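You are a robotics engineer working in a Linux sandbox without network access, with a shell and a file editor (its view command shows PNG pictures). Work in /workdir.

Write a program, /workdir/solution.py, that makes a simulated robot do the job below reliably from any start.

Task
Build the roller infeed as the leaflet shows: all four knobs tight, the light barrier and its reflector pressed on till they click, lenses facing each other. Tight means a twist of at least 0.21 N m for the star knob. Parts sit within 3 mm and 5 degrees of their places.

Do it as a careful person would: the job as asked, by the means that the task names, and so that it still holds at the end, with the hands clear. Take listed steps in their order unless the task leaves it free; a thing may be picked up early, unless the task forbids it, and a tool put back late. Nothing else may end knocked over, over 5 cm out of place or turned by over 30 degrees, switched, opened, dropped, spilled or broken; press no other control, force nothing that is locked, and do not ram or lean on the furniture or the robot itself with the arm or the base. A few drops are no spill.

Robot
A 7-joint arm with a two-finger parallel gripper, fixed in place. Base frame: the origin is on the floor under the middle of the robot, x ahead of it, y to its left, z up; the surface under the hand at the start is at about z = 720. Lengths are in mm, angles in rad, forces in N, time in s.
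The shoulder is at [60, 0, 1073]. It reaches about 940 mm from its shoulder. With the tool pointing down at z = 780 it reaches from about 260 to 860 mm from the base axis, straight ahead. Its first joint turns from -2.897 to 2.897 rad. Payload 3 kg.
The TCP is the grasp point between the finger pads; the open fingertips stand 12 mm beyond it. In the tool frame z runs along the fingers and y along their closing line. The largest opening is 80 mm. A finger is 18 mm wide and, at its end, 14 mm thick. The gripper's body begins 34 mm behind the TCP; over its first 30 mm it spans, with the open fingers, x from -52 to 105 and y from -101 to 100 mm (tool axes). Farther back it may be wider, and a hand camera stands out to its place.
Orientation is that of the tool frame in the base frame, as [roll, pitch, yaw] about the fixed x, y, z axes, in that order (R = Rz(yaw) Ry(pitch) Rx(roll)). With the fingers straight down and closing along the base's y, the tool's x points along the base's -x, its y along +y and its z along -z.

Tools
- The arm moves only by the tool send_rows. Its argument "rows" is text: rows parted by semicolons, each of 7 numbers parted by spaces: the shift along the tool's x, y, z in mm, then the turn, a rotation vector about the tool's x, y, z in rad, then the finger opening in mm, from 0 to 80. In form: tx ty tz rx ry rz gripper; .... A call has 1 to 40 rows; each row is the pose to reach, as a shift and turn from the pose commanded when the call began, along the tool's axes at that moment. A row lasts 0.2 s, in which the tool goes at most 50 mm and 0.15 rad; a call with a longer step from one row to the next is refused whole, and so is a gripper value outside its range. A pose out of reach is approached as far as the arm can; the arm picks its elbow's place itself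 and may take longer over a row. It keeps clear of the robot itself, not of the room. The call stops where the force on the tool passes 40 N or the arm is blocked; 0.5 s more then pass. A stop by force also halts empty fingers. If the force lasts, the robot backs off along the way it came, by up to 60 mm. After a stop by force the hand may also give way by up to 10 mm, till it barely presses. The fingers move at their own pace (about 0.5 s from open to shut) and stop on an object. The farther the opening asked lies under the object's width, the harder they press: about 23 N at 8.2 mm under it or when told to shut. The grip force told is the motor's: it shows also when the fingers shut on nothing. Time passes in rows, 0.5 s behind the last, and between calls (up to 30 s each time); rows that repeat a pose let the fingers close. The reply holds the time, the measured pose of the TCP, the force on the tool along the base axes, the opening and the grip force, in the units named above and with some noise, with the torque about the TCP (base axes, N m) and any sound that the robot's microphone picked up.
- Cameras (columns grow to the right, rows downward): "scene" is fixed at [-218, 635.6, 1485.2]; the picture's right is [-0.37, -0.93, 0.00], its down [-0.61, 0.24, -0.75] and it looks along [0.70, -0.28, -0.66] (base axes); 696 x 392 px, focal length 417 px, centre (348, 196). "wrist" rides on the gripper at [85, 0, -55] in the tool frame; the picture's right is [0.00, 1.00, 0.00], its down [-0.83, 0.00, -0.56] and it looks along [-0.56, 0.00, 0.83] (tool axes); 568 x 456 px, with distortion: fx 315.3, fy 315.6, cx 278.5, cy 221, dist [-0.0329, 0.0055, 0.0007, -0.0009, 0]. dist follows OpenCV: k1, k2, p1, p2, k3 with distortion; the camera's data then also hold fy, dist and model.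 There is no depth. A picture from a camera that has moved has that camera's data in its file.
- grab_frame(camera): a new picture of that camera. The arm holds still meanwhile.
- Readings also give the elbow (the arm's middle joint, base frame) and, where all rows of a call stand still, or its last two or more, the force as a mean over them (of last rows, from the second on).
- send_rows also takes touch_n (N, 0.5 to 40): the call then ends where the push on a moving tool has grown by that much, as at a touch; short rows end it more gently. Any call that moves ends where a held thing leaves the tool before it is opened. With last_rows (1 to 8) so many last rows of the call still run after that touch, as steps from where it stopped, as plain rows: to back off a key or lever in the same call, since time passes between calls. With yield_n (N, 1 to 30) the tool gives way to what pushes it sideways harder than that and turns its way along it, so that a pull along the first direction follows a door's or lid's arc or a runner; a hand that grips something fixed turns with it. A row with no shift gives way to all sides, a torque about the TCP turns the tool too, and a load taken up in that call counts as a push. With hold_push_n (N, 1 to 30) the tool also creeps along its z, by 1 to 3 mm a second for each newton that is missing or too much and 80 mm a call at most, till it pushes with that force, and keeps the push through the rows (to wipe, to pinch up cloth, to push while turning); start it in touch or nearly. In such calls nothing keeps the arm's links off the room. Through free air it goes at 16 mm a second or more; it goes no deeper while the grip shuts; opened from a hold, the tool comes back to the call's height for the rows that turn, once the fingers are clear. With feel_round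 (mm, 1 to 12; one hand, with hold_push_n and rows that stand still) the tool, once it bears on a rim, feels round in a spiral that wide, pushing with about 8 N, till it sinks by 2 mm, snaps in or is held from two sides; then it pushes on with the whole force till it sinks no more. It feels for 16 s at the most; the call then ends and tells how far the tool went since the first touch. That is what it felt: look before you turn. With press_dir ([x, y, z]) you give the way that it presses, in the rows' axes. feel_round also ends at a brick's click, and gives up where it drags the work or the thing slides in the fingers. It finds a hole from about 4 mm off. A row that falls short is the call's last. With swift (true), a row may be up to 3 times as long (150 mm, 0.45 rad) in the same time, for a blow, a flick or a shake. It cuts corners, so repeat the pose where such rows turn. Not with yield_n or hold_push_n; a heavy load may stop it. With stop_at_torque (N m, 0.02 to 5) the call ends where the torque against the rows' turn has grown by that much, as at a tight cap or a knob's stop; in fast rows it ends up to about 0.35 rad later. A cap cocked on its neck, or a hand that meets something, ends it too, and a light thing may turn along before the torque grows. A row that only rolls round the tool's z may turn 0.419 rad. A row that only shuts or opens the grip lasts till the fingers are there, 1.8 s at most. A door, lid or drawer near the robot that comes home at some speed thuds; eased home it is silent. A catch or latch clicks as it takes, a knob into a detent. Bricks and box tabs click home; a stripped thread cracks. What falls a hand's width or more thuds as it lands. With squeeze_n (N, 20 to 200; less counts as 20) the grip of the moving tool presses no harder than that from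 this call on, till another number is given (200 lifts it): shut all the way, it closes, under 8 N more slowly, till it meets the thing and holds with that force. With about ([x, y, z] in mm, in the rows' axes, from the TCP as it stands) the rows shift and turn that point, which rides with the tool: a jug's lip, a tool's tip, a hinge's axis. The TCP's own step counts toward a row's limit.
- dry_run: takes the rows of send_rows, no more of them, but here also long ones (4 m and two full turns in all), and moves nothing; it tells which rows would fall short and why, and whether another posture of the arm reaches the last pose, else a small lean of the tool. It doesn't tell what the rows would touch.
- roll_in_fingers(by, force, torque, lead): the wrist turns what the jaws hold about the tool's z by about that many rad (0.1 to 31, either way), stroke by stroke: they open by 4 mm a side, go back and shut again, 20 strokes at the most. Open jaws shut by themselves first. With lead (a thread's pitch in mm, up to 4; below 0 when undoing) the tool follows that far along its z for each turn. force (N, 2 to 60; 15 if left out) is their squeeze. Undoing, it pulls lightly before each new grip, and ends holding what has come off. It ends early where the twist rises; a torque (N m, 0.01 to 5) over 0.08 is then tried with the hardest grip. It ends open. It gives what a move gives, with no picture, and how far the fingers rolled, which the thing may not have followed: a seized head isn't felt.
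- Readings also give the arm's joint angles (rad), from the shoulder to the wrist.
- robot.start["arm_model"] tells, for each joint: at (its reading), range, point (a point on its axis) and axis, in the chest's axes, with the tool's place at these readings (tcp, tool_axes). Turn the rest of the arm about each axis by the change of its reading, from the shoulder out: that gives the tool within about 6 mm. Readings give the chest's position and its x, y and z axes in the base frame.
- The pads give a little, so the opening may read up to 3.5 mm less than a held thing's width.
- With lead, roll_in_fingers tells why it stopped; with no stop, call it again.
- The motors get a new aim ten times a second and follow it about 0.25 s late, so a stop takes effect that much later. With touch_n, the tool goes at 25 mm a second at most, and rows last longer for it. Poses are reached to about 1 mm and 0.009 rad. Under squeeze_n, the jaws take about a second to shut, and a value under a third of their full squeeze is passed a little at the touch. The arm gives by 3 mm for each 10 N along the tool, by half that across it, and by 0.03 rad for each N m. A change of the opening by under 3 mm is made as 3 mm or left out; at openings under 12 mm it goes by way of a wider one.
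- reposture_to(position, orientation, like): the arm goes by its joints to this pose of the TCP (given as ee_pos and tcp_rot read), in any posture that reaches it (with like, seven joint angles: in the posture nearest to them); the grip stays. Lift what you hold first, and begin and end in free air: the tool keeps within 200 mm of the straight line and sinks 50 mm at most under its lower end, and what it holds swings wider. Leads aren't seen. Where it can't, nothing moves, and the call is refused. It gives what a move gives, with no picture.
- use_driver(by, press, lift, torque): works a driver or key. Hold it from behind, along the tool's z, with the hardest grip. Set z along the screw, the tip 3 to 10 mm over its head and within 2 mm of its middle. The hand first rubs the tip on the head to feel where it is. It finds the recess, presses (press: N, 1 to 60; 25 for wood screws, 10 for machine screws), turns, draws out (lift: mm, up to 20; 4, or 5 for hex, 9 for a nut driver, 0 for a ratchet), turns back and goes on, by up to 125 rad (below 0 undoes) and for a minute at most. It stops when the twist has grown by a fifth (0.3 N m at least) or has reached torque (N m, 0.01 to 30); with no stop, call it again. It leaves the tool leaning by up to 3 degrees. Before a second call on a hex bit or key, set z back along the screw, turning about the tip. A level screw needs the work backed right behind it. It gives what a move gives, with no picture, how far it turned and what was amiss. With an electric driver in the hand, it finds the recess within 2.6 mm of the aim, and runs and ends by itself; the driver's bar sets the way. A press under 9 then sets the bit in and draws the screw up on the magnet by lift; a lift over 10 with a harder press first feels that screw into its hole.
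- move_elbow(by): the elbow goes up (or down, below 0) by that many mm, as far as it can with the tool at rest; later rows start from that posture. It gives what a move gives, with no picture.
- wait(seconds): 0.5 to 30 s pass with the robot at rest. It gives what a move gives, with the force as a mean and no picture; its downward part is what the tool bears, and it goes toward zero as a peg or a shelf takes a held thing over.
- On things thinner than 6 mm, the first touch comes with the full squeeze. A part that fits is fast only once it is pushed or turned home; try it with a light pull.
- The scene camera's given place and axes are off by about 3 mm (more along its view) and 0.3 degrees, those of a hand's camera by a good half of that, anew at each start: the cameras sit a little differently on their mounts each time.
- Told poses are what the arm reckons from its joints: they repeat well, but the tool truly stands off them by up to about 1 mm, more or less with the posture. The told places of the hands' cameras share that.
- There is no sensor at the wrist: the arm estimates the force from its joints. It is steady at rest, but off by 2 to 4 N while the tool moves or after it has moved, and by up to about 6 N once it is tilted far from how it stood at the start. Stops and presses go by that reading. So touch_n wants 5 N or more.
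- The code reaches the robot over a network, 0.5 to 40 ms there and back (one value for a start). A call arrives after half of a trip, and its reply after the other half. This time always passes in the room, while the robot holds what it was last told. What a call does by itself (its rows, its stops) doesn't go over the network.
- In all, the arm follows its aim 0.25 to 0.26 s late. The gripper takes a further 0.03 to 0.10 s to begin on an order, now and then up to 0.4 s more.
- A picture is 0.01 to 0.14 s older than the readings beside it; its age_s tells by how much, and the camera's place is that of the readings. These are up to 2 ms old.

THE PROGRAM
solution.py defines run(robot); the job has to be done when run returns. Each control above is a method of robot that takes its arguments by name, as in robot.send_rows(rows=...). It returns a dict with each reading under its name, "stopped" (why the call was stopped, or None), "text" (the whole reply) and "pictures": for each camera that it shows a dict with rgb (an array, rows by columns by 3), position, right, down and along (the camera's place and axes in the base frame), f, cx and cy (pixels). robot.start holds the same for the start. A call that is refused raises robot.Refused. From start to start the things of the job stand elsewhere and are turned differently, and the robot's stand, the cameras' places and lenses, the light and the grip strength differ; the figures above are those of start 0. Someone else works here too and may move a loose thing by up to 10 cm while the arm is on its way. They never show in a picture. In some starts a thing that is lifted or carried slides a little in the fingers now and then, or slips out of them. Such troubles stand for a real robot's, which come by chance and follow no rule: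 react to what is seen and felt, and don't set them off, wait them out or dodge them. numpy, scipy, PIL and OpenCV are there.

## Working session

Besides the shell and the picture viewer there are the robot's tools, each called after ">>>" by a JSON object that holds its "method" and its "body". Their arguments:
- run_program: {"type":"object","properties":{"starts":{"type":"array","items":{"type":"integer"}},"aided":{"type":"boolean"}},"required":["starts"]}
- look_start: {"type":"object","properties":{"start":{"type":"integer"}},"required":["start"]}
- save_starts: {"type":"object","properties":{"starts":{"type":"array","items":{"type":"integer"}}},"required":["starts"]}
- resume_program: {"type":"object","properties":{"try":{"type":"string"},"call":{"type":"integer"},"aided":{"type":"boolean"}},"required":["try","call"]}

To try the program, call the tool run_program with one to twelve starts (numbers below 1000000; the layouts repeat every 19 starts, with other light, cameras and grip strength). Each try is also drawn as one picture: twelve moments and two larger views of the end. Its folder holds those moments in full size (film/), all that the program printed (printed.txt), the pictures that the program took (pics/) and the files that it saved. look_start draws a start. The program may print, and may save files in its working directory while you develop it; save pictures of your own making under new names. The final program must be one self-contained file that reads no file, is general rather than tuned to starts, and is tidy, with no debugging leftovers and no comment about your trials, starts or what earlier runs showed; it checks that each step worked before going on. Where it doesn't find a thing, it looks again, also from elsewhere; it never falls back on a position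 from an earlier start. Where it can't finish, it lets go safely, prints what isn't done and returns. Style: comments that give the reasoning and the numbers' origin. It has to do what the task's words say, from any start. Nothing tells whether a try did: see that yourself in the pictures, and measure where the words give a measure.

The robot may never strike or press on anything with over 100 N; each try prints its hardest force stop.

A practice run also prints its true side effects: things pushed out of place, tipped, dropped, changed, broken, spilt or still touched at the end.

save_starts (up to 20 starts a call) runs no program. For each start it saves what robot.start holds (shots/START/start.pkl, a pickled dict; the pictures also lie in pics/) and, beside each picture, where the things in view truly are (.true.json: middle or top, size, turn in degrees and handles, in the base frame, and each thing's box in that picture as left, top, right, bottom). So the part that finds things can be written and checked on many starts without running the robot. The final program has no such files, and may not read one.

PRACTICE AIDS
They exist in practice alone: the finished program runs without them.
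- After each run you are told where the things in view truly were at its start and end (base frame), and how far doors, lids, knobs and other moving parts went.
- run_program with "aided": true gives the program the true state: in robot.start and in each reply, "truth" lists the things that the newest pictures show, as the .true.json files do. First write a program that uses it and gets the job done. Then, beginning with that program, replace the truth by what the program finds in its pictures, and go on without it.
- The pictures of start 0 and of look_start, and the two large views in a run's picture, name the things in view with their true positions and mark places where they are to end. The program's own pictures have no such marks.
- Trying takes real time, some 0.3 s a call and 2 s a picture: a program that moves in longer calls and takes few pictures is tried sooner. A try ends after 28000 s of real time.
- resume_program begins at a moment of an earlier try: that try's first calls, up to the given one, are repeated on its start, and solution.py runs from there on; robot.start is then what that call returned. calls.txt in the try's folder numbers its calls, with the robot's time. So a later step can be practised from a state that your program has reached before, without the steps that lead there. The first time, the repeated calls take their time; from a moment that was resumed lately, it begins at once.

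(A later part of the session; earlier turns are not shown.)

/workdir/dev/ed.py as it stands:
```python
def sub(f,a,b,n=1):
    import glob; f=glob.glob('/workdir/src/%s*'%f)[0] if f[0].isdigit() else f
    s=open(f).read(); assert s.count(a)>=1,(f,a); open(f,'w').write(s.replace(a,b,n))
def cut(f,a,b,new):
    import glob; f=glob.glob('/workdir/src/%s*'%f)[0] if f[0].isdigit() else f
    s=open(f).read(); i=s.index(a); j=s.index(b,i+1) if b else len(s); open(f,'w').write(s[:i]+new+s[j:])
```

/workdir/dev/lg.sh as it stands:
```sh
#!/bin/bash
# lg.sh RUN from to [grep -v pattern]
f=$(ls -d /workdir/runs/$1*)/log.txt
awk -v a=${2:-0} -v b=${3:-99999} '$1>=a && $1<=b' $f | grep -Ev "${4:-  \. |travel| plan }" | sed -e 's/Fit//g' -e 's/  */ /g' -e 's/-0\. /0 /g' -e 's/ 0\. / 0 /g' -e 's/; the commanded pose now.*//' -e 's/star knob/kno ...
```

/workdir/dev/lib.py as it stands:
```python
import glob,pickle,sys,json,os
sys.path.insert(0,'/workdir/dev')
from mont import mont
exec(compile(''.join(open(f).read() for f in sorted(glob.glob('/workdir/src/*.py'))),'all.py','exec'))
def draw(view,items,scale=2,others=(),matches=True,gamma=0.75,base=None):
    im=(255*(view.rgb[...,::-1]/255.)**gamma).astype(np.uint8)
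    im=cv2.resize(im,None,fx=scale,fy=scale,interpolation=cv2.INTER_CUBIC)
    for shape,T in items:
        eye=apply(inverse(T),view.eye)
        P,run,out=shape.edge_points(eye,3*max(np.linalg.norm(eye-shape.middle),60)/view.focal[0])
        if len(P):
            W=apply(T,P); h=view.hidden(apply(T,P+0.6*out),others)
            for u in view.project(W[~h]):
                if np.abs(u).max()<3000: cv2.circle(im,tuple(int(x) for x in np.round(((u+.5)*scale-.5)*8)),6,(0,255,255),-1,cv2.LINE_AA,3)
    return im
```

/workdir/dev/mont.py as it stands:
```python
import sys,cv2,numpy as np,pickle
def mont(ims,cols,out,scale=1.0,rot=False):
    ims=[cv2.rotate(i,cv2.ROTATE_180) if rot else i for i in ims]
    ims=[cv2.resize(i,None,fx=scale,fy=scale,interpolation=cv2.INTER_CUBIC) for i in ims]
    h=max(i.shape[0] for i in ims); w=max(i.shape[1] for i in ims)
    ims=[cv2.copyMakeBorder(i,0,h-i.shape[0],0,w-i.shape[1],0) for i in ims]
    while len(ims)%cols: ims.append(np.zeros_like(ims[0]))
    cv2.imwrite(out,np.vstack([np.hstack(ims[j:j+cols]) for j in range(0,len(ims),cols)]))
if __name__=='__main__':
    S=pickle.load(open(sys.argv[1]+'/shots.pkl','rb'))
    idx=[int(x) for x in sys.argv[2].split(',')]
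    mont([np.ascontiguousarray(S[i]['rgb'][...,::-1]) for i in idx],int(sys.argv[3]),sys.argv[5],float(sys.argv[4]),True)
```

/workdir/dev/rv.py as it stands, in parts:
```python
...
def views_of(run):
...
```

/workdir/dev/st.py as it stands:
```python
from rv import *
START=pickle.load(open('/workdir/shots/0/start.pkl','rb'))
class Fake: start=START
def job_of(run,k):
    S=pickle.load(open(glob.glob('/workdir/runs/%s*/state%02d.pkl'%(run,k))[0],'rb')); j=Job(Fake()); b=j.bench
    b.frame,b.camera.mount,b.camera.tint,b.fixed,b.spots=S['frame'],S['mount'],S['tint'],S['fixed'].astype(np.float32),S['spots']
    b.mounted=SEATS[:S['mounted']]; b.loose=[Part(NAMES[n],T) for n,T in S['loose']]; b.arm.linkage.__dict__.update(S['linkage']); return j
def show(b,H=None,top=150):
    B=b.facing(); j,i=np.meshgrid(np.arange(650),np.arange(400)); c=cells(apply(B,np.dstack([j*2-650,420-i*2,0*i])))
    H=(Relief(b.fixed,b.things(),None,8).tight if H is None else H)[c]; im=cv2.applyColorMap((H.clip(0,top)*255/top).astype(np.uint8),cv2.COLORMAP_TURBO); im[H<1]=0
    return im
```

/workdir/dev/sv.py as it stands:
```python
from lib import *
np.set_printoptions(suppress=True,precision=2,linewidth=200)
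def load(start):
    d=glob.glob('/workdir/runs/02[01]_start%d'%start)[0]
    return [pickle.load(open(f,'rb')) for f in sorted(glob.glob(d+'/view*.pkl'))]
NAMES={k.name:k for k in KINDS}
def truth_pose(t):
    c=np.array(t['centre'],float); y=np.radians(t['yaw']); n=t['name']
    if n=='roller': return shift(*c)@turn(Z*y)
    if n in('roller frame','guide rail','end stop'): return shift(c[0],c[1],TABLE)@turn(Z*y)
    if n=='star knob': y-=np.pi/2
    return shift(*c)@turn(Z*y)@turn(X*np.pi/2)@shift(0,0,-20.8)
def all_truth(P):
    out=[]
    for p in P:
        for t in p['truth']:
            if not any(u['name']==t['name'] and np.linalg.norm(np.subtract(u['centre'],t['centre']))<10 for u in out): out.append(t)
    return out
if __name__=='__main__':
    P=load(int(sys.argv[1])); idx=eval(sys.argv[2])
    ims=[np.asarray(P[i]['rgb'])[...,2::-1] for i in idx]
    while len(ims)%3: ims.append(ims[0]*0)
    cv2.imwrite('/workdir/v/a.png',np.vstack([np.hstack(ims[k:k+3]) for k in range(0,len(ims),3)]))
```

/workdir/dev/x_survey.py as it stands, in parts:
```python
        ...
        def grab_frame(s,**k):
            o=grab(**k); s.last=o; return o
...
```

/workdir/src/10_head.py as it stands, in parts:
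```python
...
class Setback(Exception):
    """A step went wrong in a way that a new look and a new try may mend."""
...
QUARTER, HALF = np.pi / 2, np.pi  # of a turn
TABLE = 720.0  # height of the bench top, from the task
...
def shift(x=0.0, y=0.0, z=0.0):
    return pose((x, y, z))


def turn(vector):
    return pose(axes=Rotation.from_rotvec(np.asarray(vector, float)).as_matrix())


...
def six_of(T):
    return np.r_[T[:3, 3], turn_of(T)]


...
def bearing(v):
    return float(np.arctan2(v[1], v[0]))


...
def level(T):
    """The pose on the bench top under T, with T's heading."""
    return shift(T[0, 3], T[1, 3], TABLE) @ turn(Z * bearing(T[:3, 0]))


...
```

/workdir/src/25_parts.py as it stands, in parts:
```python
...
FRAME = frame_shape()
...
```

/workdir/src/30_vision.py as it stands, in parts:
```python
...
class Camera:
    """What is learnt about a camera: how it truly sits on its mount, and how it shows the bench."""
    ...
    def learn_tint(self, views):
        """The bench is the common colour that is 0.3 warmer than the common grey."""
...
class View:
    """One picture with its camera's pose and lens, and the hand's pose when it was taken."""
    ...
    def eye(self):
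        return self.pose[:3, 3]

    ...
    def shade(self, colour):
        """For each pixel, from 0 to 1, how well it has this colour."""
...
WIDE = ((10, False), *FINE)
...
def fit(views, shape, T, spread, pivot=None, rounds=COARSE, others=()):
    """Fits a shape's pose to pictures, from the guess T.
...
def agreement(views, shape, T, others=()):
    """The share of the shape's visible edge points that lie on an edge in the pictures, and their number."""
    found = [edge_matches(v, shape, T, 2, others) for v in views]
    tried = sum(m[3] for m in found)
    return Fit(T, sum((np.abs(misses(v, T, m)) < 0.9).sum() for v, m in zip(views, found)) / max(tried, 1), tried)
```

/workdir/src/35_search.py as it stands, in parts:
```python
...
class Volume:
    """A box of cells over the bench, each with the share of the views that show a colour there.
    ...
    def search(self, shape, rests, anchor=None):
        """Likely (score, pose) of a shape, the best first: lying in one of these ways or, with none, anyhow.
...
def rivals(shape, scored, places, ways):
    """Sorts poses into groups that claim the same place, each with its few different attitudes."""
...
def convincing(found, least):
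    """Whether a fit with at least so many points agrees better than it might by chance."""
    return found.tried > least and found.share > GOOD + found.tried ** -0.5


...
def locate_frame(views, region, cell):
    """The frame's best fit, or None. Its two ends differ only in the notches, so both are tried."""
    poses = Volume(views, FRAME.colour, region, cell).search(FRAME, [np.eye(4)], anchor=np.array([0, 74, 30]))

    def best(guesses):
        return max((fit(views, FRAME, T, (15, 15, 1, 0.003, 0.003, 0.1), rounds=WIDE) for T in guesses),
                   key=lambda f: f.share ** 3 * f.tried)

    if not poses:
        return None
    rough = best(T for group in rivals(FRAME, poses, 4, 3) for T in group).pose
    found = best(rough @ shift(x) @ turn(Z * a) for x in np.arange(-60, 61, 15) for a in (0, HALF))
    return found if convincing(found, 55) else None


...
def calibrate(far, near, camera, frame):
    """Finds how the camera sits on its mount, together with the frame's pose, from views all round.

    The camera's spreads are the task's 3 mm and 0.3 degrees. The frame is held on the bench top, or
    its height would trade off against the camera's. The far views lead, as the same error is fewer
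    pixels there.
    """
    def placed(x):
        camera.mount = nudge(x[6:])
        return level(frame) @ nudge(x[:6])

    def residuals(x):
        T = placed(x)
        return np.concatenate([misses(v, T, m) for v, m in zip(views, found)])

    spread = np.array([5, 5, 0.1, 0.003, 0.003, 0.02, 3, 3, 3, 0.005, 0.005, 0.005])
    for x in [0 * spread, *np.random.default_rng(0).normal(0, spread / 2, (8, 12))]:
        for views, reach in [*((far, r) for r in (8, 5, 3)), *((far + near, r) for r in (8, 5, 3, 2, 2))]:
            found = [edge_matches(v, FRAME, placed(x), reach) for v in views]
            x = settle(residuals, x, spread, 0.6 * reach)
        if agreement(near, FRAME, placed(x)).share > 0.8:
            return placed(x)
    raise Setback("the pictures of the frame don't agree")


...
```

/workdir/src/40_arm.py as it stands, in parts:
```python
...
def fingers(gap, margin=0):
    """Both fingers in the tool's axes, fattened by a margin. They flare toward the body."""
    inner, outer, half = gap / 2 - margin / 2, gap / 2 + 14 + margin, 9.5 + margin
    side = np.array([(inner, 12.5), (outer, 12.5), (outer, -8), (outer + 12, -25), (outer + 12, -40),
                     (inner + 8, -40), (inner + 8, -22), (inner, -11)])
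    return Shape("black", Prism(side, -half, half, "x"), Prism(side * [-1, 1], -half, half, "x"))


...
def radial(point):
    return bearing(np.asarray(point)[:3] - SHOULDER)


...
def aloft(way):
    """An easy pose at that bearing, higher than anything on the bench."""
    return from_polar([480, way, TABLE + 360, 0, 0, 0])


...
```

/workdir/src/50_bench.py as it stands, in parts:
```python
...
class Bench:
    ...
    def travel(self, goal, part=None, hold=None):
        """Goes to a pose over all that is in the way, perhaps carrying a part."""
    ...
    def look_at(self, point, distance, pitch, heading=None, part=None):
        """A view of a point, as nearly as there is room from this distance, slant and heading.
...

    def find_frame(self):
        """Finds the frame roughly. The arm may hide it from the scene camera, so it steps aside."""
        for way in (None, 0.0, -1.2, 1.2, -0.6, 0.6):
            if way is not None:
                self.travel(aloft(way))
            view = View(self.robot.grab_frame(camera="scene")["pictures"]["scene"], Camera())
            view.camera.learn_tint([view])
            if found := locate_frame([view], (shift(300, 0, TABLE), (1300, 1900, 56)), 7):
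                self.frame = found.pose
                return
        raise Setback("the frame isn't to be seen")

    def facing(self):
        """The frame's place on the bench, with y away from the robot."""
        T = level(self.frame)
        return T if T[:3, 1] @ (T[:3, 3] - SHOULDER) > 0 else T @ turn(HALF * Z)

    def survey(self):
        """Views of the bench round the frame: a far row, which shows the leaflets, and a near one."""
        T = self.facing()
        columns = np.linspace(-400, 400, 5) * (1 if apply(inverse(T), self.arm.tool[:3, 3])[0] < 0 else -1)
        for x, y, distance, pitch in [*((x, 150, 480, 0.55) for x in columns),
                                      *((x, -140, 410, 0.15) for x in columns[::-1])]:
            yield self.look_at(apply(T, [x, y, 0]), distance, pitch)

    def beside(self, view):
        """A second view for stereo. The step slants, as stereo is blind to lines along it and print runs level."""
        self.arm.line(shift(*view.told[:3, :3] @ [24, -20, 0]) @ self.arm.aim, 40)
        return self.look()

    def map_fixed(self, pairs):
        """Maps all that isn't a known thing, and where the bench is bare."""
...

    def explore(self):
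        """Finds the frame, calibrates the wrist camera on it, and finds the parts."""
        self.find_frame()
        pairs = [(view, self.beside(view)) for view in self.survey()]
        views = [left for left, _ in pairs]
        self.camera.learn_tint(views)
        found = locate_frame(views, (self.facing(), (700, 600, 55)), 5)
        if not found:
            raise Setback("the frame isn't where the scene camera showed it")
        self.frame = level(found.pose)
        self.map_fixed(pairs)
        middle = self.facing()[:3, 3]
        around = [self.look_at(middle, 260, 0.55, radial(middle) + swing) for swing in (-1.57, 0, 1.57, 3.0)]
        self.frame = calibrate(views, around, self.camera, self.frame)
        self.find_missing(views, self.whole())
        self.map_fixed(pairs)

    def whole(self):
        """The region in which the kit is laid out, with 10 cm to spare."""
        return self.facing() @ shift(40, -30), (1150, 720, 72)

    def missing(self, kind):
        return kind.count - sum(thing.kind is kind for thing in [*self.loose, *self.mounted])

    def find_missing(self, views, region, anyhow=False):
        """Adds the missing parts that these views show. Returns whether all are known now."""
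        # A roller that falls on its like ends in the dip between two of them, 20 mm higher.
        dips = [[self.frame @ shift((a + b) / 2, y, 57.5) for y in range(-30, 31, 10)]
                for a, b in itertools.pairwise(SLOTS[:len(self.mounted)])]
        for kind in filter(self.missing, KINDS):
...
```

>>> {"method": "run_program", "body": {"starts": [116,117,118,119,120,121,122,123], "aided": true}}

```text
start 116: the program ran to its end; ended at 1530 s after 761 calls; force stops 0; side effects: none; picture: runs/045_start116/film.png
truly, at the start (base frame, mm): roller frame middle [472.0, 436.0, 748.0], turned 133.0 degrees; roller middle [105.0, 411.0, 735.0], turned -132.0 degrees; roller middle [169.0, 525.0, 741.0], turned 40.0 degrees; roller middle [207.0, 557.0, 741.0], turned 40.0 degrees; roller middle [246.0, 589.0, 741.0], turned 40.0 degrees; roller middle [284.0, 621.0, 741.0], turned 40.0 degrees; roller middle [423.0, 748.0, 735.0], turned 36.0 degrees; guide rail middle [377.0, 345.0, 734.0], turned -47.0 degrees; guide rail middle [270.0, 299.0, 734.0], turned 121.0 degrees; end stop middle [706.0, 292.0, 753.0], turned -49.0 degrees; star knob middle [771.0, 232.0, 735.0], turned 26.0 degrees; star knob middle [564.0, 135.0, 735.0], turned 87.0 degrees; star knob middle [679.0, 112.0, 735.0], turned 0.0 degrees; star knob middle [424.0, 182.0, 735.0], turned -93.0 degrees; light barrier middle [699.0, 367.0, 730.0], turned 69.0 degrees; reflector middle [745.0, 166.0, 728.0], turned 38.0 degrees
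truly, at the end (base frame, mm): roller frame middle [472.0, 434.0, 748.0], turned 133.0 degrees; roller middle [403.0, 510.0, 757.0], turned 133.0 degrees; roller middle [467.0, 440.0, 757.0], turned -47.0 degrees; roller middle [498.0, 405.0, 757.0], turned -47.0 degrees; roller middle [531.0, 371.0, 757.0], turned -47.0 degrees; roller middle [562.0, 336.0, 757.0], turned -47.0 degrees; roller middle [435.0, 475.0, 757.0], turned -47.0 degrees; guide rail middle [553.0, 455.0, 780.0], turned -47.0 degrees; guide rail middle [444.0, 354.0, 780.0], turned 133.0 degrees; end stop middle [376.0, 537.0, 765.0], turned -47.0 degrees; star knob middle [602.0, 405.0, 791.0], turned -136.0 degrees; star knob middle [490.0, 301.0, 791.0], turned -65.0 degrees; star knob middle [393.0, 404.0, 791.0], turned -122.0 degrees; star knob middle [506.0, 509.0, 791.0], turned -126.0 degrees; light barrier middle [450.0, 575.0, 787.0], turned 133.0 degrees; reflector middle [334.0, 467.0, 787.0], turned 133.0 degrees
guide rail: the hand has no room to take it
guide rail: the hand has no room to take it
The roller infeed is built.
calls 761 real 1017 sim 1530 {'grab': 98, 'send': 672, 'repo': 7}

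start 117: the program ran to its end; ended at 1470 s after 723 calls; force stops 0; side effects: none; picture: runs/045_start117/film.png
truly, at the start (base frame, mm): roller frame middle [491.0, 352.0, 748.0], turned -45.0 degrees; roller middle [118.0, 405.0, 741.0], turned 45.0 degrees; roller middle [153.0, 440.0, 741.0], turned 45.0 degrees; roller middle [189.0, 475.0, 741.0], turned 45.0 degrees; roller middle [225.0, 510.0, 741.0], turned 45.0 degrees; roller middle [260.0, 545.0, 741.0], turned 45.0 degrees; roller middle [348.0, 618.0, 735.0], turned 48.0 degrees; guide rail middle [324.0, 302.0, 734.0], turned 133.0 degrees; guide rail middle [323.0, 164.0, 734.0], turned -34.0 degrees; end stop middle [700.0, 198.0, 753.0], turned 39.0 degrees; star knob middle [635.0, -93.0, 735.0], turned 149.0 degrees; star knob middle [653.0, 91.0, 735.0], turned 178.0 degrees; star knob middle [665.0, 17.0, 735.0], turned -125.0 degrees; star knob middle [626.0, 178.0, 735.0], turned 128.0 degrees; light barrier middle [794.0, 136.0, 730.0], turned -126.0 degrees; reflector middle [796.0, 222.0, 728.0], turned 135.0 degrees
truly, at the end (base frame, mm): roller frame middle [490.0, 352.0, 748.0], turned -45.0 degrees; roller middle [562.0, 280.0, 757.0], turned -45.0 degrees; roller middle [529.0, 314.0, 757.0], turned -45.0 degrees; roller middle [495.0, 347.0, 757.0], turned -45.0 degrees; roller middle [463.0, 381.0, 757.0], turned -45.0 degrees; roller middle [396.0, 447.0, 757.0], turned -45.0 degrees; roller middle [428.0, 413.0, 757.0], turned -45.0 degrees; guide rail middle [514.0, 432.0, 780.0], turned -45.0 degrees; guide rail middle [411.0, 328.0, 780.0], turned 135.0 degrees; end stop middle [590.0, 253.0, 765.0], turned 135.0 degrees; star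 knob middle [566.0, 384.0, 791.0], turned -172.0 degrees; star knob middle [357.0, 376.0, 791.0], turned 170.0 degrees; star knob middle [457.0, 276.0, 791.0], turned -174.0 degrees; star knob middle [466.0, 485.0, 791.0], turned 166.0 degrees; light barrier middle [518.0, 213.0, 787.0], turned -45.0 degrees; reflector middle [629.0, 325.0, 787.0], turned -45.0 degrees
The roller infeed is built.
calls 723 real 936 sim 1470 {'grab': 83, 'send': 629, 'repo': 5}

start 118: the program ran to its end; ended at 1577 s after 809 calls; force stops 0; side effects: none; picture: runs/045_start118/film.png
truly, at the start (base frame, mm): roller frame middle [434.0, 405.0, 748.0], turned -39.0 degrees; roller middle [103.0, 471.0, 741.0], turned 42.0 degrees; roller middle [140.0, 505.0, 741.0], turned 42.0 degrees; roller middle [177.0, 539.0, 741.0], turned 42.0 degrees; roller middle [214.0, 572.0, 741.0], turned 42.0 degrees; roller middle [251.0, 606.0, 741.0], turned 42.0 degrees; roller middle [288.0, 640.0, 741.0], turned 42.0 degrees; guide rail middle [290.0, 323.0, 734.0], turned -53.0 degrees; guide rail middle [235.0, 248.0, 734.0], turned 134.0 degrees; end stop middle [418.0, 55.0, 753.0], turned -147.0 degrees; star knob middle [517.0, -38.0, 735.0], turned -70.0 degrees; star knob middle [604.0, 128.0, 735.0], turned -133.0 degrees; star knob middle [709.0, 201.0, 735.0], turned -136.0 degrees; star knob middle [617.0, 281.0, 735.0], turned 50.0 degrees; light barrier middle [553.0, 67.0, 730.0], turned -29.0 degrees; reflector middle [427.0, 186.0, 728.0], turned 124.0 degrees
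truly, at the end (base frame, mm): roller frame middle [433.0, 404.0, 748.0], turned -39.0 degrees; roller middle [512.0, 340.0, 757.0], turned -39.0 degrees; roller middle [475.0, 370.0, 757.0], turned -39.0 degrees; roller middle [440.0, 400.0, 757.0], turned 141.0 degrees; roller middle [366.0, 459.0, 757.0], turned -39.0 degrees; roller middle [329.0, 489.0, 757.0], turned -39.0 degrees; roller middle [402.0, 428.0, 757.0], turned -39.0 degrees; guide rail middle [450.0, 487.0, 780.0], turned -39.0 degrees; guide rail middle [357.0, 371.0, 780.0], turned 141.0 degrees; end stop middle [542.0, 315.0, 765.0], turned -39.0 degrees; star knob middle [408.0, 324.0, 791.0], turned -127.0 degrees; star knob middle [396.0, 532.0, 791.0], turned -145.0 degrees; star knob middle [299.0, 413.0, 791.0], turned -144.0 degrees; star knob middle [505.0, 444.0, 791.0], turned -160.0 degrees; light barrier middle [475.0, 269.0, 787.0], turned -39.0 degrees; reflector middle [575.0, 391.0, 787.0], turned -40.0 degrees
roller: the part slipped out of the fingers
star knob: it isn't where it was
reflector: the part slipped out of the fingers
The roller infeed is built.
calls 809 real 1016 sim 1578 {'grab': 108, 'send': 663, 'repo': 6}

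start 119: the program ran to its end; ended at 1726 s after 893 calls; force stops 0; side effects: none; picture: runs/045_start119/film.png
truly, at the start (base frame, mm): roller frame middle [451.0, 391.0, 748.0], turned -52.0 degrees; roller middle [71.0, 411.0, 735.0], turned 40.0 degrees; roller middle [153.0, 498.0, 741.0], turned 42.0 degrees; roller middle [190.0, 532.0, 741.0], turned 42.0 degrees; roller middle [227.0, 565.0, 741.0], turned 42.0 degrees; roller middle [264.0, 599.0, 741.0], turned 42.0 degrees; roller middle [350.0, 687.0, 738.0], turned -24.0 degrees; guide rail middle [304.0, 329.0, 734.0], turned -44.0 degrees; guide rail middle [254.0, 267.0, 734.0], turned 147.0 degrees; end stop middle [738.0, 260.0, 753.0], turned 27.0 degrees; star knob middle [472.0, 97.0, 735.0], turned 17.0 degrees; star knob middle [668.0, 65.0, 735.0], turned 27.0 degrees; star knob middle [418.0, 185.0, 735.0], turned 137.0 degrees; star knob middle [548.0, -16.0, 735.0], turned 44.0 degrees; light barrier middle [630.0, 247.0, 730.0], turned 77.0 degrees; reflector middle [586.0, 96.0, 728.0], turned -132.0 degrees
truly, at the end (base frame, mm): roller frame middle [451.0, 391.0, 748.0], turned -52.0 degrees; roller middle [514.0, 311.0, 757.0], turned -51.0 degrees; roller middle [485.0, 348.0, 757.0], turned -52.0 degrees; roller middle [426.0, 422.0, 757.0], turned -52.0 degrees; roller middle [398.0, 459.0, 757.0], turned -52.0 degrees; roller middle [369.0, 496.0, 757.0], turned -52.0 degrees; roller middle [456.0, 385.0, 757.0], turned -52.0 degrees; guide rail middle [486.0, 467.0, 780.0], turned -52.0 degrees; guide rail middle [368.0, 376.0, 780.0], turned 128.0 degrees; end stop middle [538.0, 280.0, 765.0], turned -52.0 degrees; star knob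 middle [531.0, 413.0, 791.0], turned -95.0 degrees; star knob middle [409.0, 318.0, 791.0], turned -128.0 degrees; star knob middle [443.0, 524.0, 791.0], turned -151.0 degrees; star knob middle [324.0, 430.0, 791.0], turned 35.0 degrees; light barrier middle [462.0, 250.0, 787.0], turned -52.0 degrees; reflector middle [586.0, 347.0, 787.0], turned -52.0 degrees
star knob: it didn't go home
star knob: it didn't go home
star knob: the part slipped out of the fingers
star knob: it has turned in the fingers
light barrier: the part slipped out of the fingers
light barrier: the part slipped out of the fingers
The roller infeed is built.
calls 893 real 1097 sim 1726 {'grab': 111, 'send': 734, 'repo': 5}

start 120: the program ran to its end; ended at 1468 s after 713 calls; force stops 0; side effects: none; picture: runs/045_start120/film.png
truly, at the start (base frame, mm): roller frame middle [483.0, 378.0, 748.0], turned -45.0 degrees; roller middle [155.0, 449.0, 741.0], turned 42.0 degrees; roller middle [180.0, 339.0, 735.0], turned -132.0 degrees; roller middle [230.0, 516.0, 741.0], turned 42.0 degrees; roller middle [267.0, 549.0, 741.0], turned 42.0 degrees; roller middle [304.0, 583.0, 741.0], turned 42.0 degrees; roller middle [341.0, 616.0, 741.0], turned 42.0 degrees; guide rail middle [377.0, 296.0, 734.0], turned -44.0 degrees; guide rail middle [373.0, 213.0, 734.0], turned 134.0 degrees; end stop middle [844.0, 336.0, 753.0], turned 173.0 degrees; star knob middle [634.0, 54.0, 735.0], turned -108.0 degrees; star knob middle [552.0, 143.0, 735.0], turned 113.0 degrees; star knob middle [321.0, 177.0, 735.0], turned -62.0 degrees; star knob middle [660.0, -81.0, 735.0], turned 132.0 degrees; light barrier middle [618.0, 180.0, 730.0], turned 151.0 degrees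; reflector middle [729.0, 103.0, 728.0], turned 148.0 degrees
truly, at the end (base frame, mm): roller frame middle [483.0, 378.0, 748.0], turned -45.0 degrees; roller middle [556.0, 307.0, 757.0], turned -44.0 degrees; roller middle [521.0, 340.0, 757.0], turned 135.0 degrees; roller middle [488.0, 373.0, 757.0], turned -45.0 degrees; roller middle [421.0, 439.0, 757.0], turned -45.0 degrees; roller middle [388.0, 472.0, 757.0], turned -45.0 degrees; roller middle [455.0, 406.0, 757.0], turned -45.0 degrees; guide rail middle [506.0, 458.0, 780.0], turned -45.0 degrees; guide rail middle [403.0, 353.0, 780.0], turned 135.0 degrees; end stop middle [583.0, 278.0, 765.0], turned 135.0 degrees; star knob middle [350.0, 399.0, 791.0], turned -116.0 degrees; star knob middle [559.0, 409.0, 791.0], turned -96.0 degrees; star knob middle [458.0, 509.0, 791.0], turned -155.0 degrees; star knob middle [450.0, 301.0, 791.0], turned -172.0 degrees; light barrier middle [511.0, 239.0, 787.0], turned -44.0 degrees; reflector middle [622.0, 351.0, 787.0], turned -45.0 degrees
The roller infeed is built.
calls 713 real 963 sim 1468 {'grab': 93, 'send': 646, 'repo': 6}

start 121: the program ran to its end; ended at 1511 s after 791 calls; force stops 0; side effects: none; picture: runs/045_start121/film.png
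truly, at the start (base frame, mm): roller frame middle [587.0, 396.0, 748.0], turned -49.0 degrees; roller middle [226.0, 401.0, 741.0], turned 48.0 degrees; roller middle [259.0, 438.0, 741.0], turned 48.0 degrees; roller middle [293.0, 475.0, 741.0], turned 48.0 degrees; roller middle [326.0, 512.0, 741.0], turned 48.0 degrees; roller middle [360.0, 549.0, 741.0], turned 48.0 degrees; roller middle [499.0, 700.0, 735.0], turned 154.0 degrees; guide rail middle [461.0, 302.0, 734.0], turned -51.0 degrees; guide rail middle [425.0, 225.0, 734.0], turned 132.0 degrees; end stop middle [662.0, 121.0, 753.0], turned 166.0 degrees; star knob middle [572.0, 195.0, 735.0], turned -61.0 degrees; star knob middle [761.0, 11.0, 735.0], turned -63.0 degrees; star knob middle [842.0, 88.0, 735.0], turned -146.0 degrees; star knob middle [838.0, 217.0, 735.0], turned -19.0 degrees; light barrier middle [770.0, 243.0, 730.0], turned -55.0 degrees; reflector middle [676.0, 28.0, 728.0], turned -30.0 degrees
truly, at the end (base frame, mm): roller frame middle [587.0, 396.0, 748.0], turned -49.0 degrees; roller middle [654.0, 319.0, 757.0], turned -49.0 degrees; roller middle [623.0, 354.0, 757.0], turned -49.0 degrees; roller middle [561.0, 425.0, 757.0], turned -49.0 degrees; roller middle [531.0, 460.0, 757.0], turned -49.0 degrees; roller middle [500.0, 497.0, 757.0], turned -49.0 degrees; roller middle [593.0, 389.0, 757.0], turned 131.0 degrees; guide rail middle [618.0, 474.0, 780.0], turned -49.0 degrees; guide rail middle [507.0, 377.0, 780.0], turned 131.0 degrees; end stop middle [679.0, 289.0, 765.0], turned 131.0 degrees; star knob middle [665.0, 421.0, 791.0], turned -139.0 degrees; star knob middle [573.0, 528.0, 791.0], turned -129.0 degrees; star knob middle [549.0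, 322.0, 791.0], turned 144.0 degrees; star knob middle [457.0, 427.0, 791.0], turned -124.0 degrees; light barrier middle [605.0, 255.0, 787.0], turned -49.0 degrees; reflector middle [724.0, 358.0, 787.0], turned -49.0 degrees
light barrier: it isn't where it was
The roller infeed is built.
calls 791 real 970 sim 1511 {'grab': 95, 'send': 642, 'repo': 5}

start 122: the program ran to its end; ended at 1528 s after 753 calls; force stops 0; side effects: none; picture: runs/045_start122/film.png
truly, at the start (base frame, mm): roller frame middle [291.0, -472.0, 748.0], turned -141.0 degrees; roller middle [274.0, -122.0, 739.0], turned -59.0 degrees; roller middle [380.0, -109.0, 741.0], turned -51.0 degrees; roller middle [411.0, -148.0, 741.0], turned -51.0 degrees; roller middle [442.0, -187.0, 741.0], turned -51.0 degrees; roller middle [473.0, -227.0, 741.0], turned -51.0 degrees; roller middle [582.0, -310.0, 735.0], turned 160.0 degrees; guide rail middle [218.0, -324.0, 734.0], turned -139.0 degrees; guide rail middle [141.0, -294.0, 734.0], turned -145.0 degrees; end stop middle [-17.0, -612.0, 753.0], turned -156.0 degrees; star knob middle [42.0, -559.0, 735.0], turned -18.0 degrees; star knob middle [112.0, -441.0, 735.0], turned 138.0 degrees; star knob middle [-6.0, -466.0, 735.0], turned -46.0 degrees; star knob middle [47.0, -742.0, 735.0], turned -55.0 degrees; light barrier middle [-63.0, -512.0, 730.0], turned -39.0 degrees; reflector middle [120.0, -602.0, 728.0], turned 22.0 degrees
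truly, at the end (base frame, mm): roller frame middle [290.0, -471.0, 748.0], turned -141.0 degrees; roller middle [248.0, -505.0, 757.0], turned -141.0 degrees; roller middle [211.0, -535.0, 757.0], turned -141.0 degrees; roller middle [285.0, -476.0, 757.0], turned -141.0 degrees; roller middle [358.0, -417.0, 757.0], turned -141.0 degrees; roller middle [394.0, -388.0, 757.0], turned -141.0 degrees; roller middle [321.0, -446.0, 757.0], turned -141.0 degrees; guide rail middle [367.0, -505.0, 780.0], turned -141.0 degrees; guide rail middle [275.0, -389.0, 780.0], turned 39.0 degrees; end stop middle [179.0, -559.0, 765.0], turned -141.0 degrees; star knob middle [217.0, -429.0, 791.0], turned 123.0 degrees; star knob middle [313.0, -550.0, 791.0], turned 127.0 degrees; star knob middle [326.0, -342.0, 791.0], turned 178.0 degrees; star knob middle [423.0, -462.0, 791.0], turned 142.0 degrees; light barrier middle [149.0, -483.0, 787.0], turned -141.0 degrees; reflector middle [247.0, -606.0, 787.0], turned -141.0 degrees
The roller infeed is built.
calls 753 real 1007 sim 1528 {'grab': 92, 'send': 685, 'repo': 5}

start 123: the program ran to its end; ended at 48 s after 45 calls; force stops 0; side effects: none; picture: runs/045_start123/film.png
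truly, at the start (base frame, mm): roller frame middle [304.0, -553.0, 748.0], turned -135.0 degrees; roller middle [304.0, -194.0, 741.0], turned -40.0 degrees; roller middle [342.0, -226.0, 741.0], turned -40.0 degrees; roller middle [381.0, -258.0, 741.0], turned -40.0 degrees; roller middle [419.0, -290.0, 741.0], turned -40.0 degrees; roller middle [458.0, -322.0, 741.0], turned -40.0 degrees; roller middle [496.0, -353.0, 741.0], turned -40.0 degrees; guide rail middle [183.0, -416.0, 734.0], turned -139.0 degrees; guide rail middle [140.0, -347.0, 734.0], turned 52.0 degrees; end stop middle [159.0, -837.0, 753.0], turned 41.0 degrees; star knob middle [-20.0, -691.0, 735.0], turned 57.0 degrees; star knob middle [-93.0, -682.0, 735.0], turned -161.0 degrees; star knob middle [86.0, -546.0, 735.0], turned 34.0 degrees; star knob middle [-169.0, -703.0, 735.0], turned 85.0 degrees; light barrier middle [52.0, -660.0, 730.0], turned -53.0 degrees; reflector middle [41.0, -745.0, 728.0], turned 106.0 degrees
truly, at the end (base frame, mm): roller frame middle [304.0, -553.0, 748.0], turned -135.0 degrees; roller middle [304.0, -194.0, 741.0], turned -40.0 degrees; roller middle [342.0, -226.0, 741.0], turned -40.0 degrees; roller middle [381.0, -258.0, 741.0], turned -40.0 degrees; roller middle [419.0, -290.0, 741.0], turned -40.0 degrees; roller middle [458.0, -322.0, 741.0], turned -40.0 degrees; roller middle [496.0, -353.0, 741.0], turned -40.0 degrees; guide rail middle [183.0, -416.0, 734.0], turned -139.0 degrees; guide rail middle [140.0, -347.0, 734.0], turned 52.0 degrees; end stop middle [159.0, -837.0, 753.0], turned 41.0 degrees; star knob middle [-20.0, -691.0, 735.0], turned 57.0 degrees; star knob middle [-93.0, -682.0, 735.0], turned -161.0 degrees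; star knob middle [86.0, -546.0, 735.0], turned 34.0 degrees; star knob middle [-169.0, -703.0, 735.0], turned 85.0 degrees; light barrier middle [52.0, -660.0, 730.0], turned -53.0 degrees; reflector middle [41.0, -745.0, 728.0], turned 106.0 degrees
Stopped: the frame isn't where the scene camera showed it.
Not mounted: roller, roller, roller, roller, roller, roller, end stop, guide rail, guide rail, star knob, star knob, star knob, star knob, reflector, light barrier.
calls 45 real 81 sim 48 {'grab': 20, 'send': 13, 'repo': 2}
```

```bash
cd /workdir; ls runs/045_start123/pics | head -30 | tr '\n' ' '; W=160 dev/lg.sh 045_start123 0 330 "  \. " | head -20; cat dev/rv.py | head -40; cat dev/t58.py | head -30
```

```text
000_scene.json 000_scene.png 000_wrist.json 000_wrist.png 001_scene.json 001_scene.png 003_wrist.json 003_wrist.png 006_wrist.json 006_wrist.png 008_wrist.json 008_wrist.png 010_wrist.json 010_wrist.png 012_wrist.json 012_wrist.png 014_wrist.json 014_wrist.png 018_wrist.json 018_wrist.png 020_wrist.json 020_wrist.png 024_wrist.json 024_wrist.png 026_wrist.json 026_wrist.png 028_wrist.json 028_wrist.png 030_wrist.json 030_wrist.png 2 travel [[ 113.7 -714.77 1173.34 -2.11 -2.28 -0.05]]  err [-0.02 -0.01 -0.06 4.5 -3.24 1.67]
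6 travel [[ 228.8 -640.32 1071.04 -1.9 -2.46 -0.04]]  err [ 0.5 0.13 -0.04 -0.47 3.76 1.33]
10 travel [[ 333.2 -512.45 1071.04 -1.6 -2.66 -0.04]]  err [-0.09 0.28 -0.17 1.63 -0.24 -0.79]
14 travel [[ 437.05 -396.9 1071.04 -1.22 -2.85 -0.03]]  err [ 0.5 0.5 0.5 3.73 -0.25 -2.92]
19 travel [[ 548.88 -290.91 1071.04 -0.82 -2.98 -0.02]]  err [-0.5 0.29 -0.5 -0.79 -3.24 4.39]
24 travel [[ 480.21 -169.98 1039.96 -0.52 -2.65 -0.12]]  err [ 0.5 -0.5 -0.14 3.14 -0.24 -3.23]
28 travel [[ 341.77 -309. 1039.96 -1.1 -2.49 -0.25]]  err [-0.48 -0.5 -0.5 1.94 2.76 -0.72]
32 travel [[ 204.19 -449.41 1039.96 -1.63 -2.23 -0.37]]  err [-0.5 0.25 -0.5 3.08 -1.24 -3.11]
37 travel [[ 65.85 -591.17 1039.96 -1.96 -1.98 -0.45]]  err [-0.5 -0.16 -0.12 0.85 -4.24 -4.5 ]
41 travel [[ -55.71 -636.47 1128.16 -2.28 -1.9 -0.28]]  err [ 0.01 0.5 -0.14 -4.3 0.77 -4.5 ]
44 explore [] RAISED Setback("the frame isn't where the scene camera showed it") [(0.31/1337) (0.28/1344) (0.26/1334) (0.31/1335)]
45 travel [[ -7.38 -475.25 1080. 2.37 2.06 0 ]]  err [ 0.03 0.5 0.5 0.59 -2. -4.5 ]
from sv import *
import time
def views_of(run):
    d=glob.glob('/workdir/runs/%s*'%run)[0]; out={}
    with open(d+'/views.pkl','rb') as f:
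        while True:
            try: p=pickle.load(f)
            except EOFError: break
            p['dir']=d; out[p['n']]=p
    for p,f in zip(list(out.values())[::-1],sorted(glob.glob(d+'/pics/*_wrist.png'),key=lambda f:-int(os.path.basename(f).split('_')[0]))): p['file']=f
    return out
def view_of(p):
    if 'rgb' not in p: p['rgb']=cv2.imread(p['file'])[...,::-1]
    c=Camera(); c.mount,c.tint=p['mount'],p['tint']; v=View(p,c,p['tool'],[(fingers(round(p['gap']),2),p['tool'])]); v.n=p['n']; return v
def things_of(p):
    L=[(NAMES[n].shape,T) for n,T in p['loose']]
    if p['held']: L[p['held'][0]]=(L[p['held'][0]][0],p['tool']@inverse(p['held'][1]))
    return [(FRAME,p['frame'])]+[(s.kind.shape,p['frame']@s.pose) for s in SEATS[:p['mounted']]]+L
if __name__=='__main__':
    A=views_of(sys.argv[1]); ims=[]; sc=float(sys.argv[3]) if len(sys.argv)>3 else 1.5
    for n in eval(sys.argv[2]):
        n=min(k for k in A if k>=n); v=view_of(A[n]); th=things_of(A[n]); im=draw(v,th if len(sys.argv)<5 else [],sc,th); cv2.putText(im,str(n),(5,20),0,0.7,(0,0,255),2); ims.append(im)
    mont(ims,min(len(ims),int(2000/(568*sc))),'/workdir/v/a.png')
from sv import *
import lib
pc=convincing; last=[]
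def spy(f,n): last.append(f); return pc(f,n)
lib.convincing=spy
T={}
for d in glob.glob('/workdir/shots/*'):
    for f in glob.glob(d+'/pics/*.true.json'):
        J=json.load(open(f)); J=J if isinstance(J,list) else J.get('things',J)
        for t in J:
            if t['name']=='roller frame': T[int(os.path.basename(d))]=t
for s in sorted(int(os.path.basename(d)) for d in glob.glob('/workdir/shots/*'))[eval(sys.argv[1])]:
    S=pickle.load(open('/workdir/shots/%d/start.pkl'%s,'rb')); v=View(S['pictures']['scene'],Camera()); v.camera.learn_tint([v]); del last[:]
    f=locate_frame([v],(shift(300,0,TABLE),(1300,1900,56)),7); t=T.get(s) or next((T[k] for k in T if k%19==s%19),None)
    g=last[-1] if last else None
    print(s,s%19,'found' if f else 'NONE',g and '%.2f/%d off %.0f'%(g.share,g.tried,np.linalg.norm(g.pose[:2,3]-t['centre'][:2])),'' if s in T else '(no truth)',v.camera.tint,flush=True)
```

```bash
cd /workdir/dev; cat > t67.py <<'EOF'
from st import *
import lib
A=views_of('045_start123'); ns=sorted(A)[::2]
cam=Camera(); vs=[]
for n in ns:
    p=A[n]; p['rgb']=cv2.imread(p['file'])[...,::-1]; vs.append(View(p,cam,p['tool'],[(fingers(80,2),p['tool'])]))
cam.learn_tint(vs); print('tint',cam.tint); F=A[ns[0]]['frame']; print('scene frame',F[:3,3],np.degrees(bearing(F[:3,0])))
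Tt=shift(304,-553,720)@turn(Z*np.radians(-135))
for U in (Tt,Tt@turn(Z*HALF)): print(fit(vs,FRAME,U,(15,15,1,.003,.003,.1),rounds=WIDE)[1:])
b=Bench(Fake()); b.frame=F
poses=Volume(vs,'metal',(b.facing(),(700,600,55)),5).search(FRAME,[np.eye(4)],anchor=np.array([0,74,30]))
for g in rivals(FRAME,poses,4,3):
    for T in g: print(T[:3,3].round(),round(np.degrees(bearing(T[:3,0]))),[round(s,2) for s,U in poses if U is T],fit(vs,FRAME,T,(15,15,1,.003,.003,.1),rounds=WIDE)[1:])
ims=[]
for v in (vs[2],vs[7]): ims+= [np.uint8(v.rgb[...,::-1]),cv2.cvtColor(np.uint8(v.shade('metal')*255),cv2.COLOR_GRAY2BGR)]
mont([cv2.resize(i,None,fx=.75,fy=.75) for i in ims],4,'/workdir/v/a.png')
EOF
python t67.py
```

```text
tint [0.29 0.02]
scene frame [ 305.38 -556.46  720.15] -134.79262660705436
(np.float64(0.41848617176128095), 1374)
(np.float64(0.33163265306122447), 1372)
[ 307. -554.  720.] -134 [np.float64(0.81)] (np.float64(0.41818181818181815), 1375)
[ 302. -564.  720.] 45 [np.float64(0.78)] (np.float64(0.32262773722627736), 1370)
[ 308. -559.  720.] -138 [np.float64(0.77)] (np.float64(0.4223512336719884), 1378)
[ 538. -828.  720.] 29 [np.float64(0.57)] (np.float64(0.22), 550)
[ 555. -837.  720.] 25 [np.float64(0.56)] (np.float64(0.18093385214007782), 514)
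[ 505. -806.  720.] 37 [np.float64(0.54)] (np.float64(0.2097560975609756), 615)
[ 468. -698.  720.] 87 [np.float64(0.52)] (np.float64(0.22033898305084745), 885)
[ 479. -780.  720.] 16 [np.float64(0.5)] (np.float64(0.2534246575342466), 730)
[ 445. -745.  720.] 1 [np.float64(0.5)] (np.float64(0.2139588100686499), 874)
[ 465. -792.  720.] 9 [np.float64(0.48)] (np.float64(0.2036775106082037), 707)
[ 403. -648.  720.] -74 [np.float64(0.46)] (np.float64(0.17540687160940324), 1106)
[ 638. -691.  720.] 44 [np.float64(0.45)] (np.float64(0.2294455066921606), 523)
```

View /workdir/v/a.png

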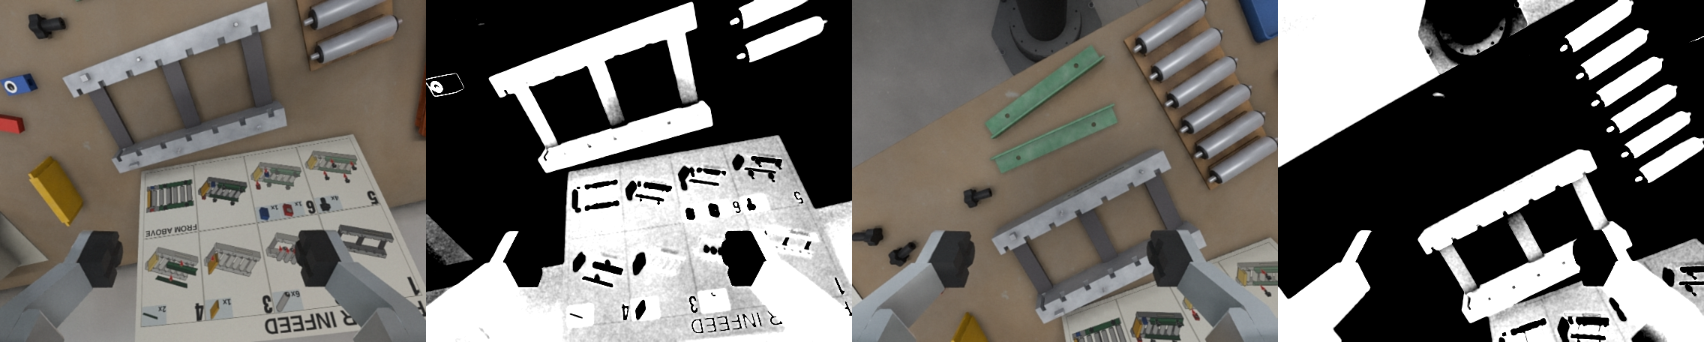

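```bash
cd /workdir/dev; cat >> t67.py <<'EOF'
for U in (Tt,Tt@turn(Z*HALF)):
    cam.mount=np.eye(4); U=level(fit(vs,FRAME,U,(15,15,1,.003,.003,.1),rounds=WIDE).pose)
    try: T=calibrate(vs,vs,cam,U); print('ok',T[:3,3],six_of(cam.mount),agreement(vs,FRAME,T)[1:])
    except Setback as e: print(e,six_of(cam.mount),agreement(vs,FRAME,U)[1:])
EOF
python t67.py | tail -2; grep -h "explore" ../runs/0[34]*/log.txt | sed 's/  */ /g' | grep -v RAISED | sed 's/.*x[0-9]* //' | head -40 | tr '\n' ' '
```

```text
ok [ 306.05 -552.88  719.9 ] [ 2.35 -0.13 -4.4   0.   -0.    0.01] (np.float64(1.0), 1377)
ok [ 306.13 -552.96  719.94] [ 2.31 -0.08 -4.36  0.   -0.    0.01] (np.float64(0.8206599713055954), 1394)
 53 150 63 explore [] -> None [-1.14 2.15 -0.32 0. -0. -0. ]  52 162 62 explore [] -> None [ 0.84 0.44 -0.64 -0. -0. -0. ]  52 175 61 explore [] -> None [-0.32 0.16 -0.96 -0. 0. 0. ]  51 145 61 explore [] -> None [-1.03 -0.68 2.48 -0. 0. -0. ]  52 157 63 explore [] -> None [-1.65 -0.01 -0.31 -0. 0. -0. ]  54 161 65 explore [] -> None [ 1.35 0.64 -4.09 0. -0. -0. ]  54 167 65 explore [] -> None [ 0.48 2.85 -1.33 -0. -0. -0. ]  54 169 68 explore [] -> None [-0.63 -0. -1.07 -0. -0. 0. ]  53 179 64 explore [] -> None [-1.21 1.82 -0.34 -0. -0. -0. ]  52 187 67 explore [] -> None [ 0.74 1.44 -2.12 -0. -0. -0. ]  52 183 64 explore [] -> None [-0.42 0.69 -1.61 0. 0. 0. ]  50 174 61 explore [] -> None [-0.75 0.24 1.25 0. 0. -0. ]  55 188 68 explore [] -> None [ 0.81 -0.59 2.14 -0. 0. -0. ]  54 177 65 explore [] -> None [ 1.38 -0.72 -4.36 -0. 0. 0. ]  52 179 63 explore [] -> None [-1.04 2.32 -3.43 0. 0. 0. ]  53 185 66 explore [] -> None [-1.81 0.07 -0.54 0. -0. -0. ]  54 179 68 explore [] -> None [ 0.05 -0.43 3.46 -0. -0. 0. ]  54 181 68 explore [] -> None [ 0.22 0.89 -3.74 0. -0. -0.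 ]  52 182 62 explore [] -> None [ 0.56 2.05 -2.21 0. 0. 0. ]  54 178 66 explore [] -> None [ 0.55 1.31 -1.39 0. -0. 0. ]  52 177 66 explore [] -> None [-1.22 1.48 -2.77 0. 0. 0. ]  52 175 65 explore [] -> None [-0.6 0.2 1.43 -0. 0. 0. ]  52 170 63 explore [] -> None [ 1.36 -0.47 1.39 -0. 0. -0. ]  53 166 63 explore [] -> None [-0.79 1.9 -3.76 0. -0. -0. ]  53 167 64 explore [] -> None [ 1.47 -0.73 -2.31 -0. 0. 0. ]  53 164 66 explore [] -> None [ 1.58 0.34 1.08 -0. -0. -0. ]  53 160 66 explore [] -> None [-0.91 -0.99 1.1 0. 0. 0. ]  53 161 66 explore [] -> None [ 0.48 -0.1 -0.95 -0. -0. -0. ]  53 153 66 explore [] -> None [-1.01 -0.65 -0.03 0. -0. -0. ]  53 152 64 explore [] -> None [ 0.62 0.77 2.28 -0. 0. 0. ]  56 145 68 explore [] -> None [ 0.53 -1.47 -1.05 0. -0. -0. ]  53 175 64 explore [] -> None [-1.63 -1.18 0.54 0. -0. -0. ]  54 168 64 explore [] -> None [-0.17 1.33 -0.41 0. -0. -0. ]  54 157 64 explore [] -> None [0.72 1.58 1.64 0. 0. 0. ]  52 170 61 explore [] -> None [-1.17 -0.66 -2.17 -0.01 0. 0. ]  54 166 66 explore [] -> None [-0.54 0.67 -1.54 -0. 0. 0. ]  53 165 62 explore [] -> None [-0.22 -1.35 -1.88 0. -0. -0. ]  53 167 66 explore [] -> None [ 1.12 -0.06 -0.15 -0. 0.01 0. ] 
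```

```bash
cd /workdir/dev; cat > /tmp/e.py <<'EOF'
from ed import *
cut('50', '''    def find_frame(self):''', '''    def facing(self):''', '')
cut('50', '''    def explore(self):''', '''    def whole(self):''', '''    def explore(self):
        """Finds the frame, and from there all else. The arm may hide it from the scene camera, so it steps aside."""
        for way in (None, 0.0, -1.2, 1.2, -0.6, 0.6):
            if way is not None:
                self.travel(aloft(way))
            view = View(self.robot.grab_frame(camera="scene")["pictures"]["scene"], Camera())
            view.camera.learn_tint([view])
            with contextlib.suppress(Setback):
                found = locate_frame([view], (shift(300, 0, TABLE), (1300, 1900, 56)), 7)  # all within reach
                if convincing(found, 55):
                    self.frame = found.pose
                    return self.take_stock()
        raise Setback("the frame isn't to be seen")

    def take_stock(self):
        """Calibrates the wrist camera on the roughly known frame, maps the bench and finds the parts."""
        self.camera.mount = np.eye(4)
        pairs = [(view, self.beside(view)) for view in self.survey()]
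        views = [left for left, _ in pairs]
        self.camera.learn_tint(views)
        self.frame = level(locate_frame(views, (self.facing(), (700, 600, 55)), 5).pose)
        self.map_fixed(pairs)
        middle = self.facing()[:3, 3]
        around = [self.look_at(middle, 260, 0.55, radial(middle) + swing) for swing in (-1.57, 0, 1.57, 3.0)]
        self.frame = calibrate(views, around, self.camera, self.frame)
        self.find_missing(views, self.whole())
        self.map_fixed(pairs)

''')
sub('35', '''    """The frame's best fit, or None. Its two ends''', '''    """The frame's best fit. Its two ends''')
sub('35', '''    if not poses:
        return None
    rough = best(T for group in rivals(FRAME, poses, 4, 3) for T in group).pose
    found = best(rough @ shift(x) @ turn(Z * a) for x in np.arange(-60, 61, 15) for a in (0, HALF))
    return found if convincing(found, 55) else None
''', '''    if not poses:
        raise Setback("nothing looks like the frame")
    rough = best(T for group in rivals(FRAME, poses, 4, 3) for T in group).pose
    return best(rough @ shift(x) @ turn(Z * a) for x in np.arange(-60, 61, 15) for a in (0, HALF))
''')
sub('35', '''        if agreement(near, FRAME, placed(x)).share > 0.8:
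            return placed(x)
''', '''        # Only now are the notches sharp enough to be sure which end is which.
        best = max((agreement(near, FRAME, placed(x) @ turn(Z * a)) for a in (0, HALF)), key=lambda f: f.share)
        if best.share > 0.8:
            return best.pose
''')
EOF
PYTHONPATH=. python /tmp/e.py; cd ..; grep -h -A3 "RAISED\|go home" runs/045_start119/log.txt | grep -v "  \. \|travel" | sed 's/  */ /g' | cut -c1-150 | head -8;  grep -n "start_thread" runs/045_start119/log.txt | sed 's/  */ /g' | cut -c1-60,170-
```

```text
--
--
391: 258 427 419 start_thread [[443.55 525.21 769.49 -0. 0. 
545: 378 622 691 start_thread [[530.64 414.31 769.88 -0. 0. 
806: 569 792 1052 start_thread [[321.22 430.22 770.02 -0. 0.
956: 685 907 1299 start_thread [[409.58 319.64 771.04 -0. -0
```

```bash
cd /workdir; grep -n "lower\|lift\|RAISED" runs/045_start119/log.txt | sed 's/  */ /g' | sed 's/Move(.*)//' | awk '$2>230 && $2<600' | cut -c1-170 | head -24
```

```text
349: 231 386 373 lift [14 ] -> True 
359: 239 398 385 lower [[550. 160. 720. -0. -0. -2.85] 1.50] -> None off [-0.56 0.61 1.19 -0. 0.01 -0. ]
377: 250 408 400 lift [14 ] -> True 
388: 256 419 412 lower [[443.55 525.21 769.49 -0. 0. -0.48] 6.50] -> None off [-0.24 -0.13 6.3 -0.01 0. 0. ]
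479: 336 577 617 lift [14 ] -> True 
487: 342 585 626 lower [[483.93 149.79 734.1 1.56 0.23 0.23] 1.50] -> None off [ 0.79 0.94 -0.39 -0. 0. 0. ]
505: 353 595 645 lift [14 ] -> True 
513: 359 604 658 lower [[550. 160. 720. -0. -0. -1.8] 1.50] -> None off [-0.73 -0.34 1.1 -0.01 0. 0. ]
531: 370 609 673 lift [14 ] -> True 
542: 376 617 684 lower [[530.64 414.31 769.88 -0. 0. 0.56] 6.50] -> None off [ 0.03 0.18 5.84 -0. -0. -0. ]
640: 463 715 891 lift [14 ] -> True 
653: 474 722 900 lower [[585.73 59.89 734.1 1.56 -0.22 -0.22] 1.50] -> None off [ 0.72 10.81 -0.68 0. -0. -0. ]
655: 475 723 901 lift [7 ] -> True 
669: 486 730 910 lower [[585.73 59.89 734.1 1.56 -0.22 -0.22] 1.50] -> None off [ 1.07 10.39 0.1 -0. -0. -0.01]
671: 487 730 911 lift [7 ] -> True 
684: 497 740 930 lower [[491.32 150.66 734.1 1.57 -0.05 -0.05] 1.50] -> None off [ 0.5 0.76 -0.14 -0. 0. -0. ]
703: 509 745 945 lift [14 ] -> True 
711: 515 749 955 lower [[490. 130. 720. -0. -0. -2.68] 1.50] -> None off [-0.11 0.41 -0.64 0. 0. -0. ]
729: 526 755 971 lift [14 ] -> True 
732: 527 755 972 travel [[322.28 429.9 829.36 -3.02 -0.85 -0. ] star knob@[489.9 130.3 740.7] [[ 0. 0. 39. 3.1 0.49 0. ] [-0.29 -0.09 39.7 -3.1 -0.49 -0. ] 31 0.50]] RAIS
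760: 542 767 1002 lift [14 ] -> True 
774: 550 775 1018 lower [[490. 130. 720. -0. -0. -2.28] 1.50] -> None off [-0.29 0.29 0.71 -0. 0. 0. ]
792: 561 781 1035 lift [14 ] -> True 
803: 567 787 1045 lower [[321.22 430.22 770.02 -0. 0. 0.24] 6.50] -> None off [ 0.57 -0.69 5.68 -0. -0. 0. ]
```

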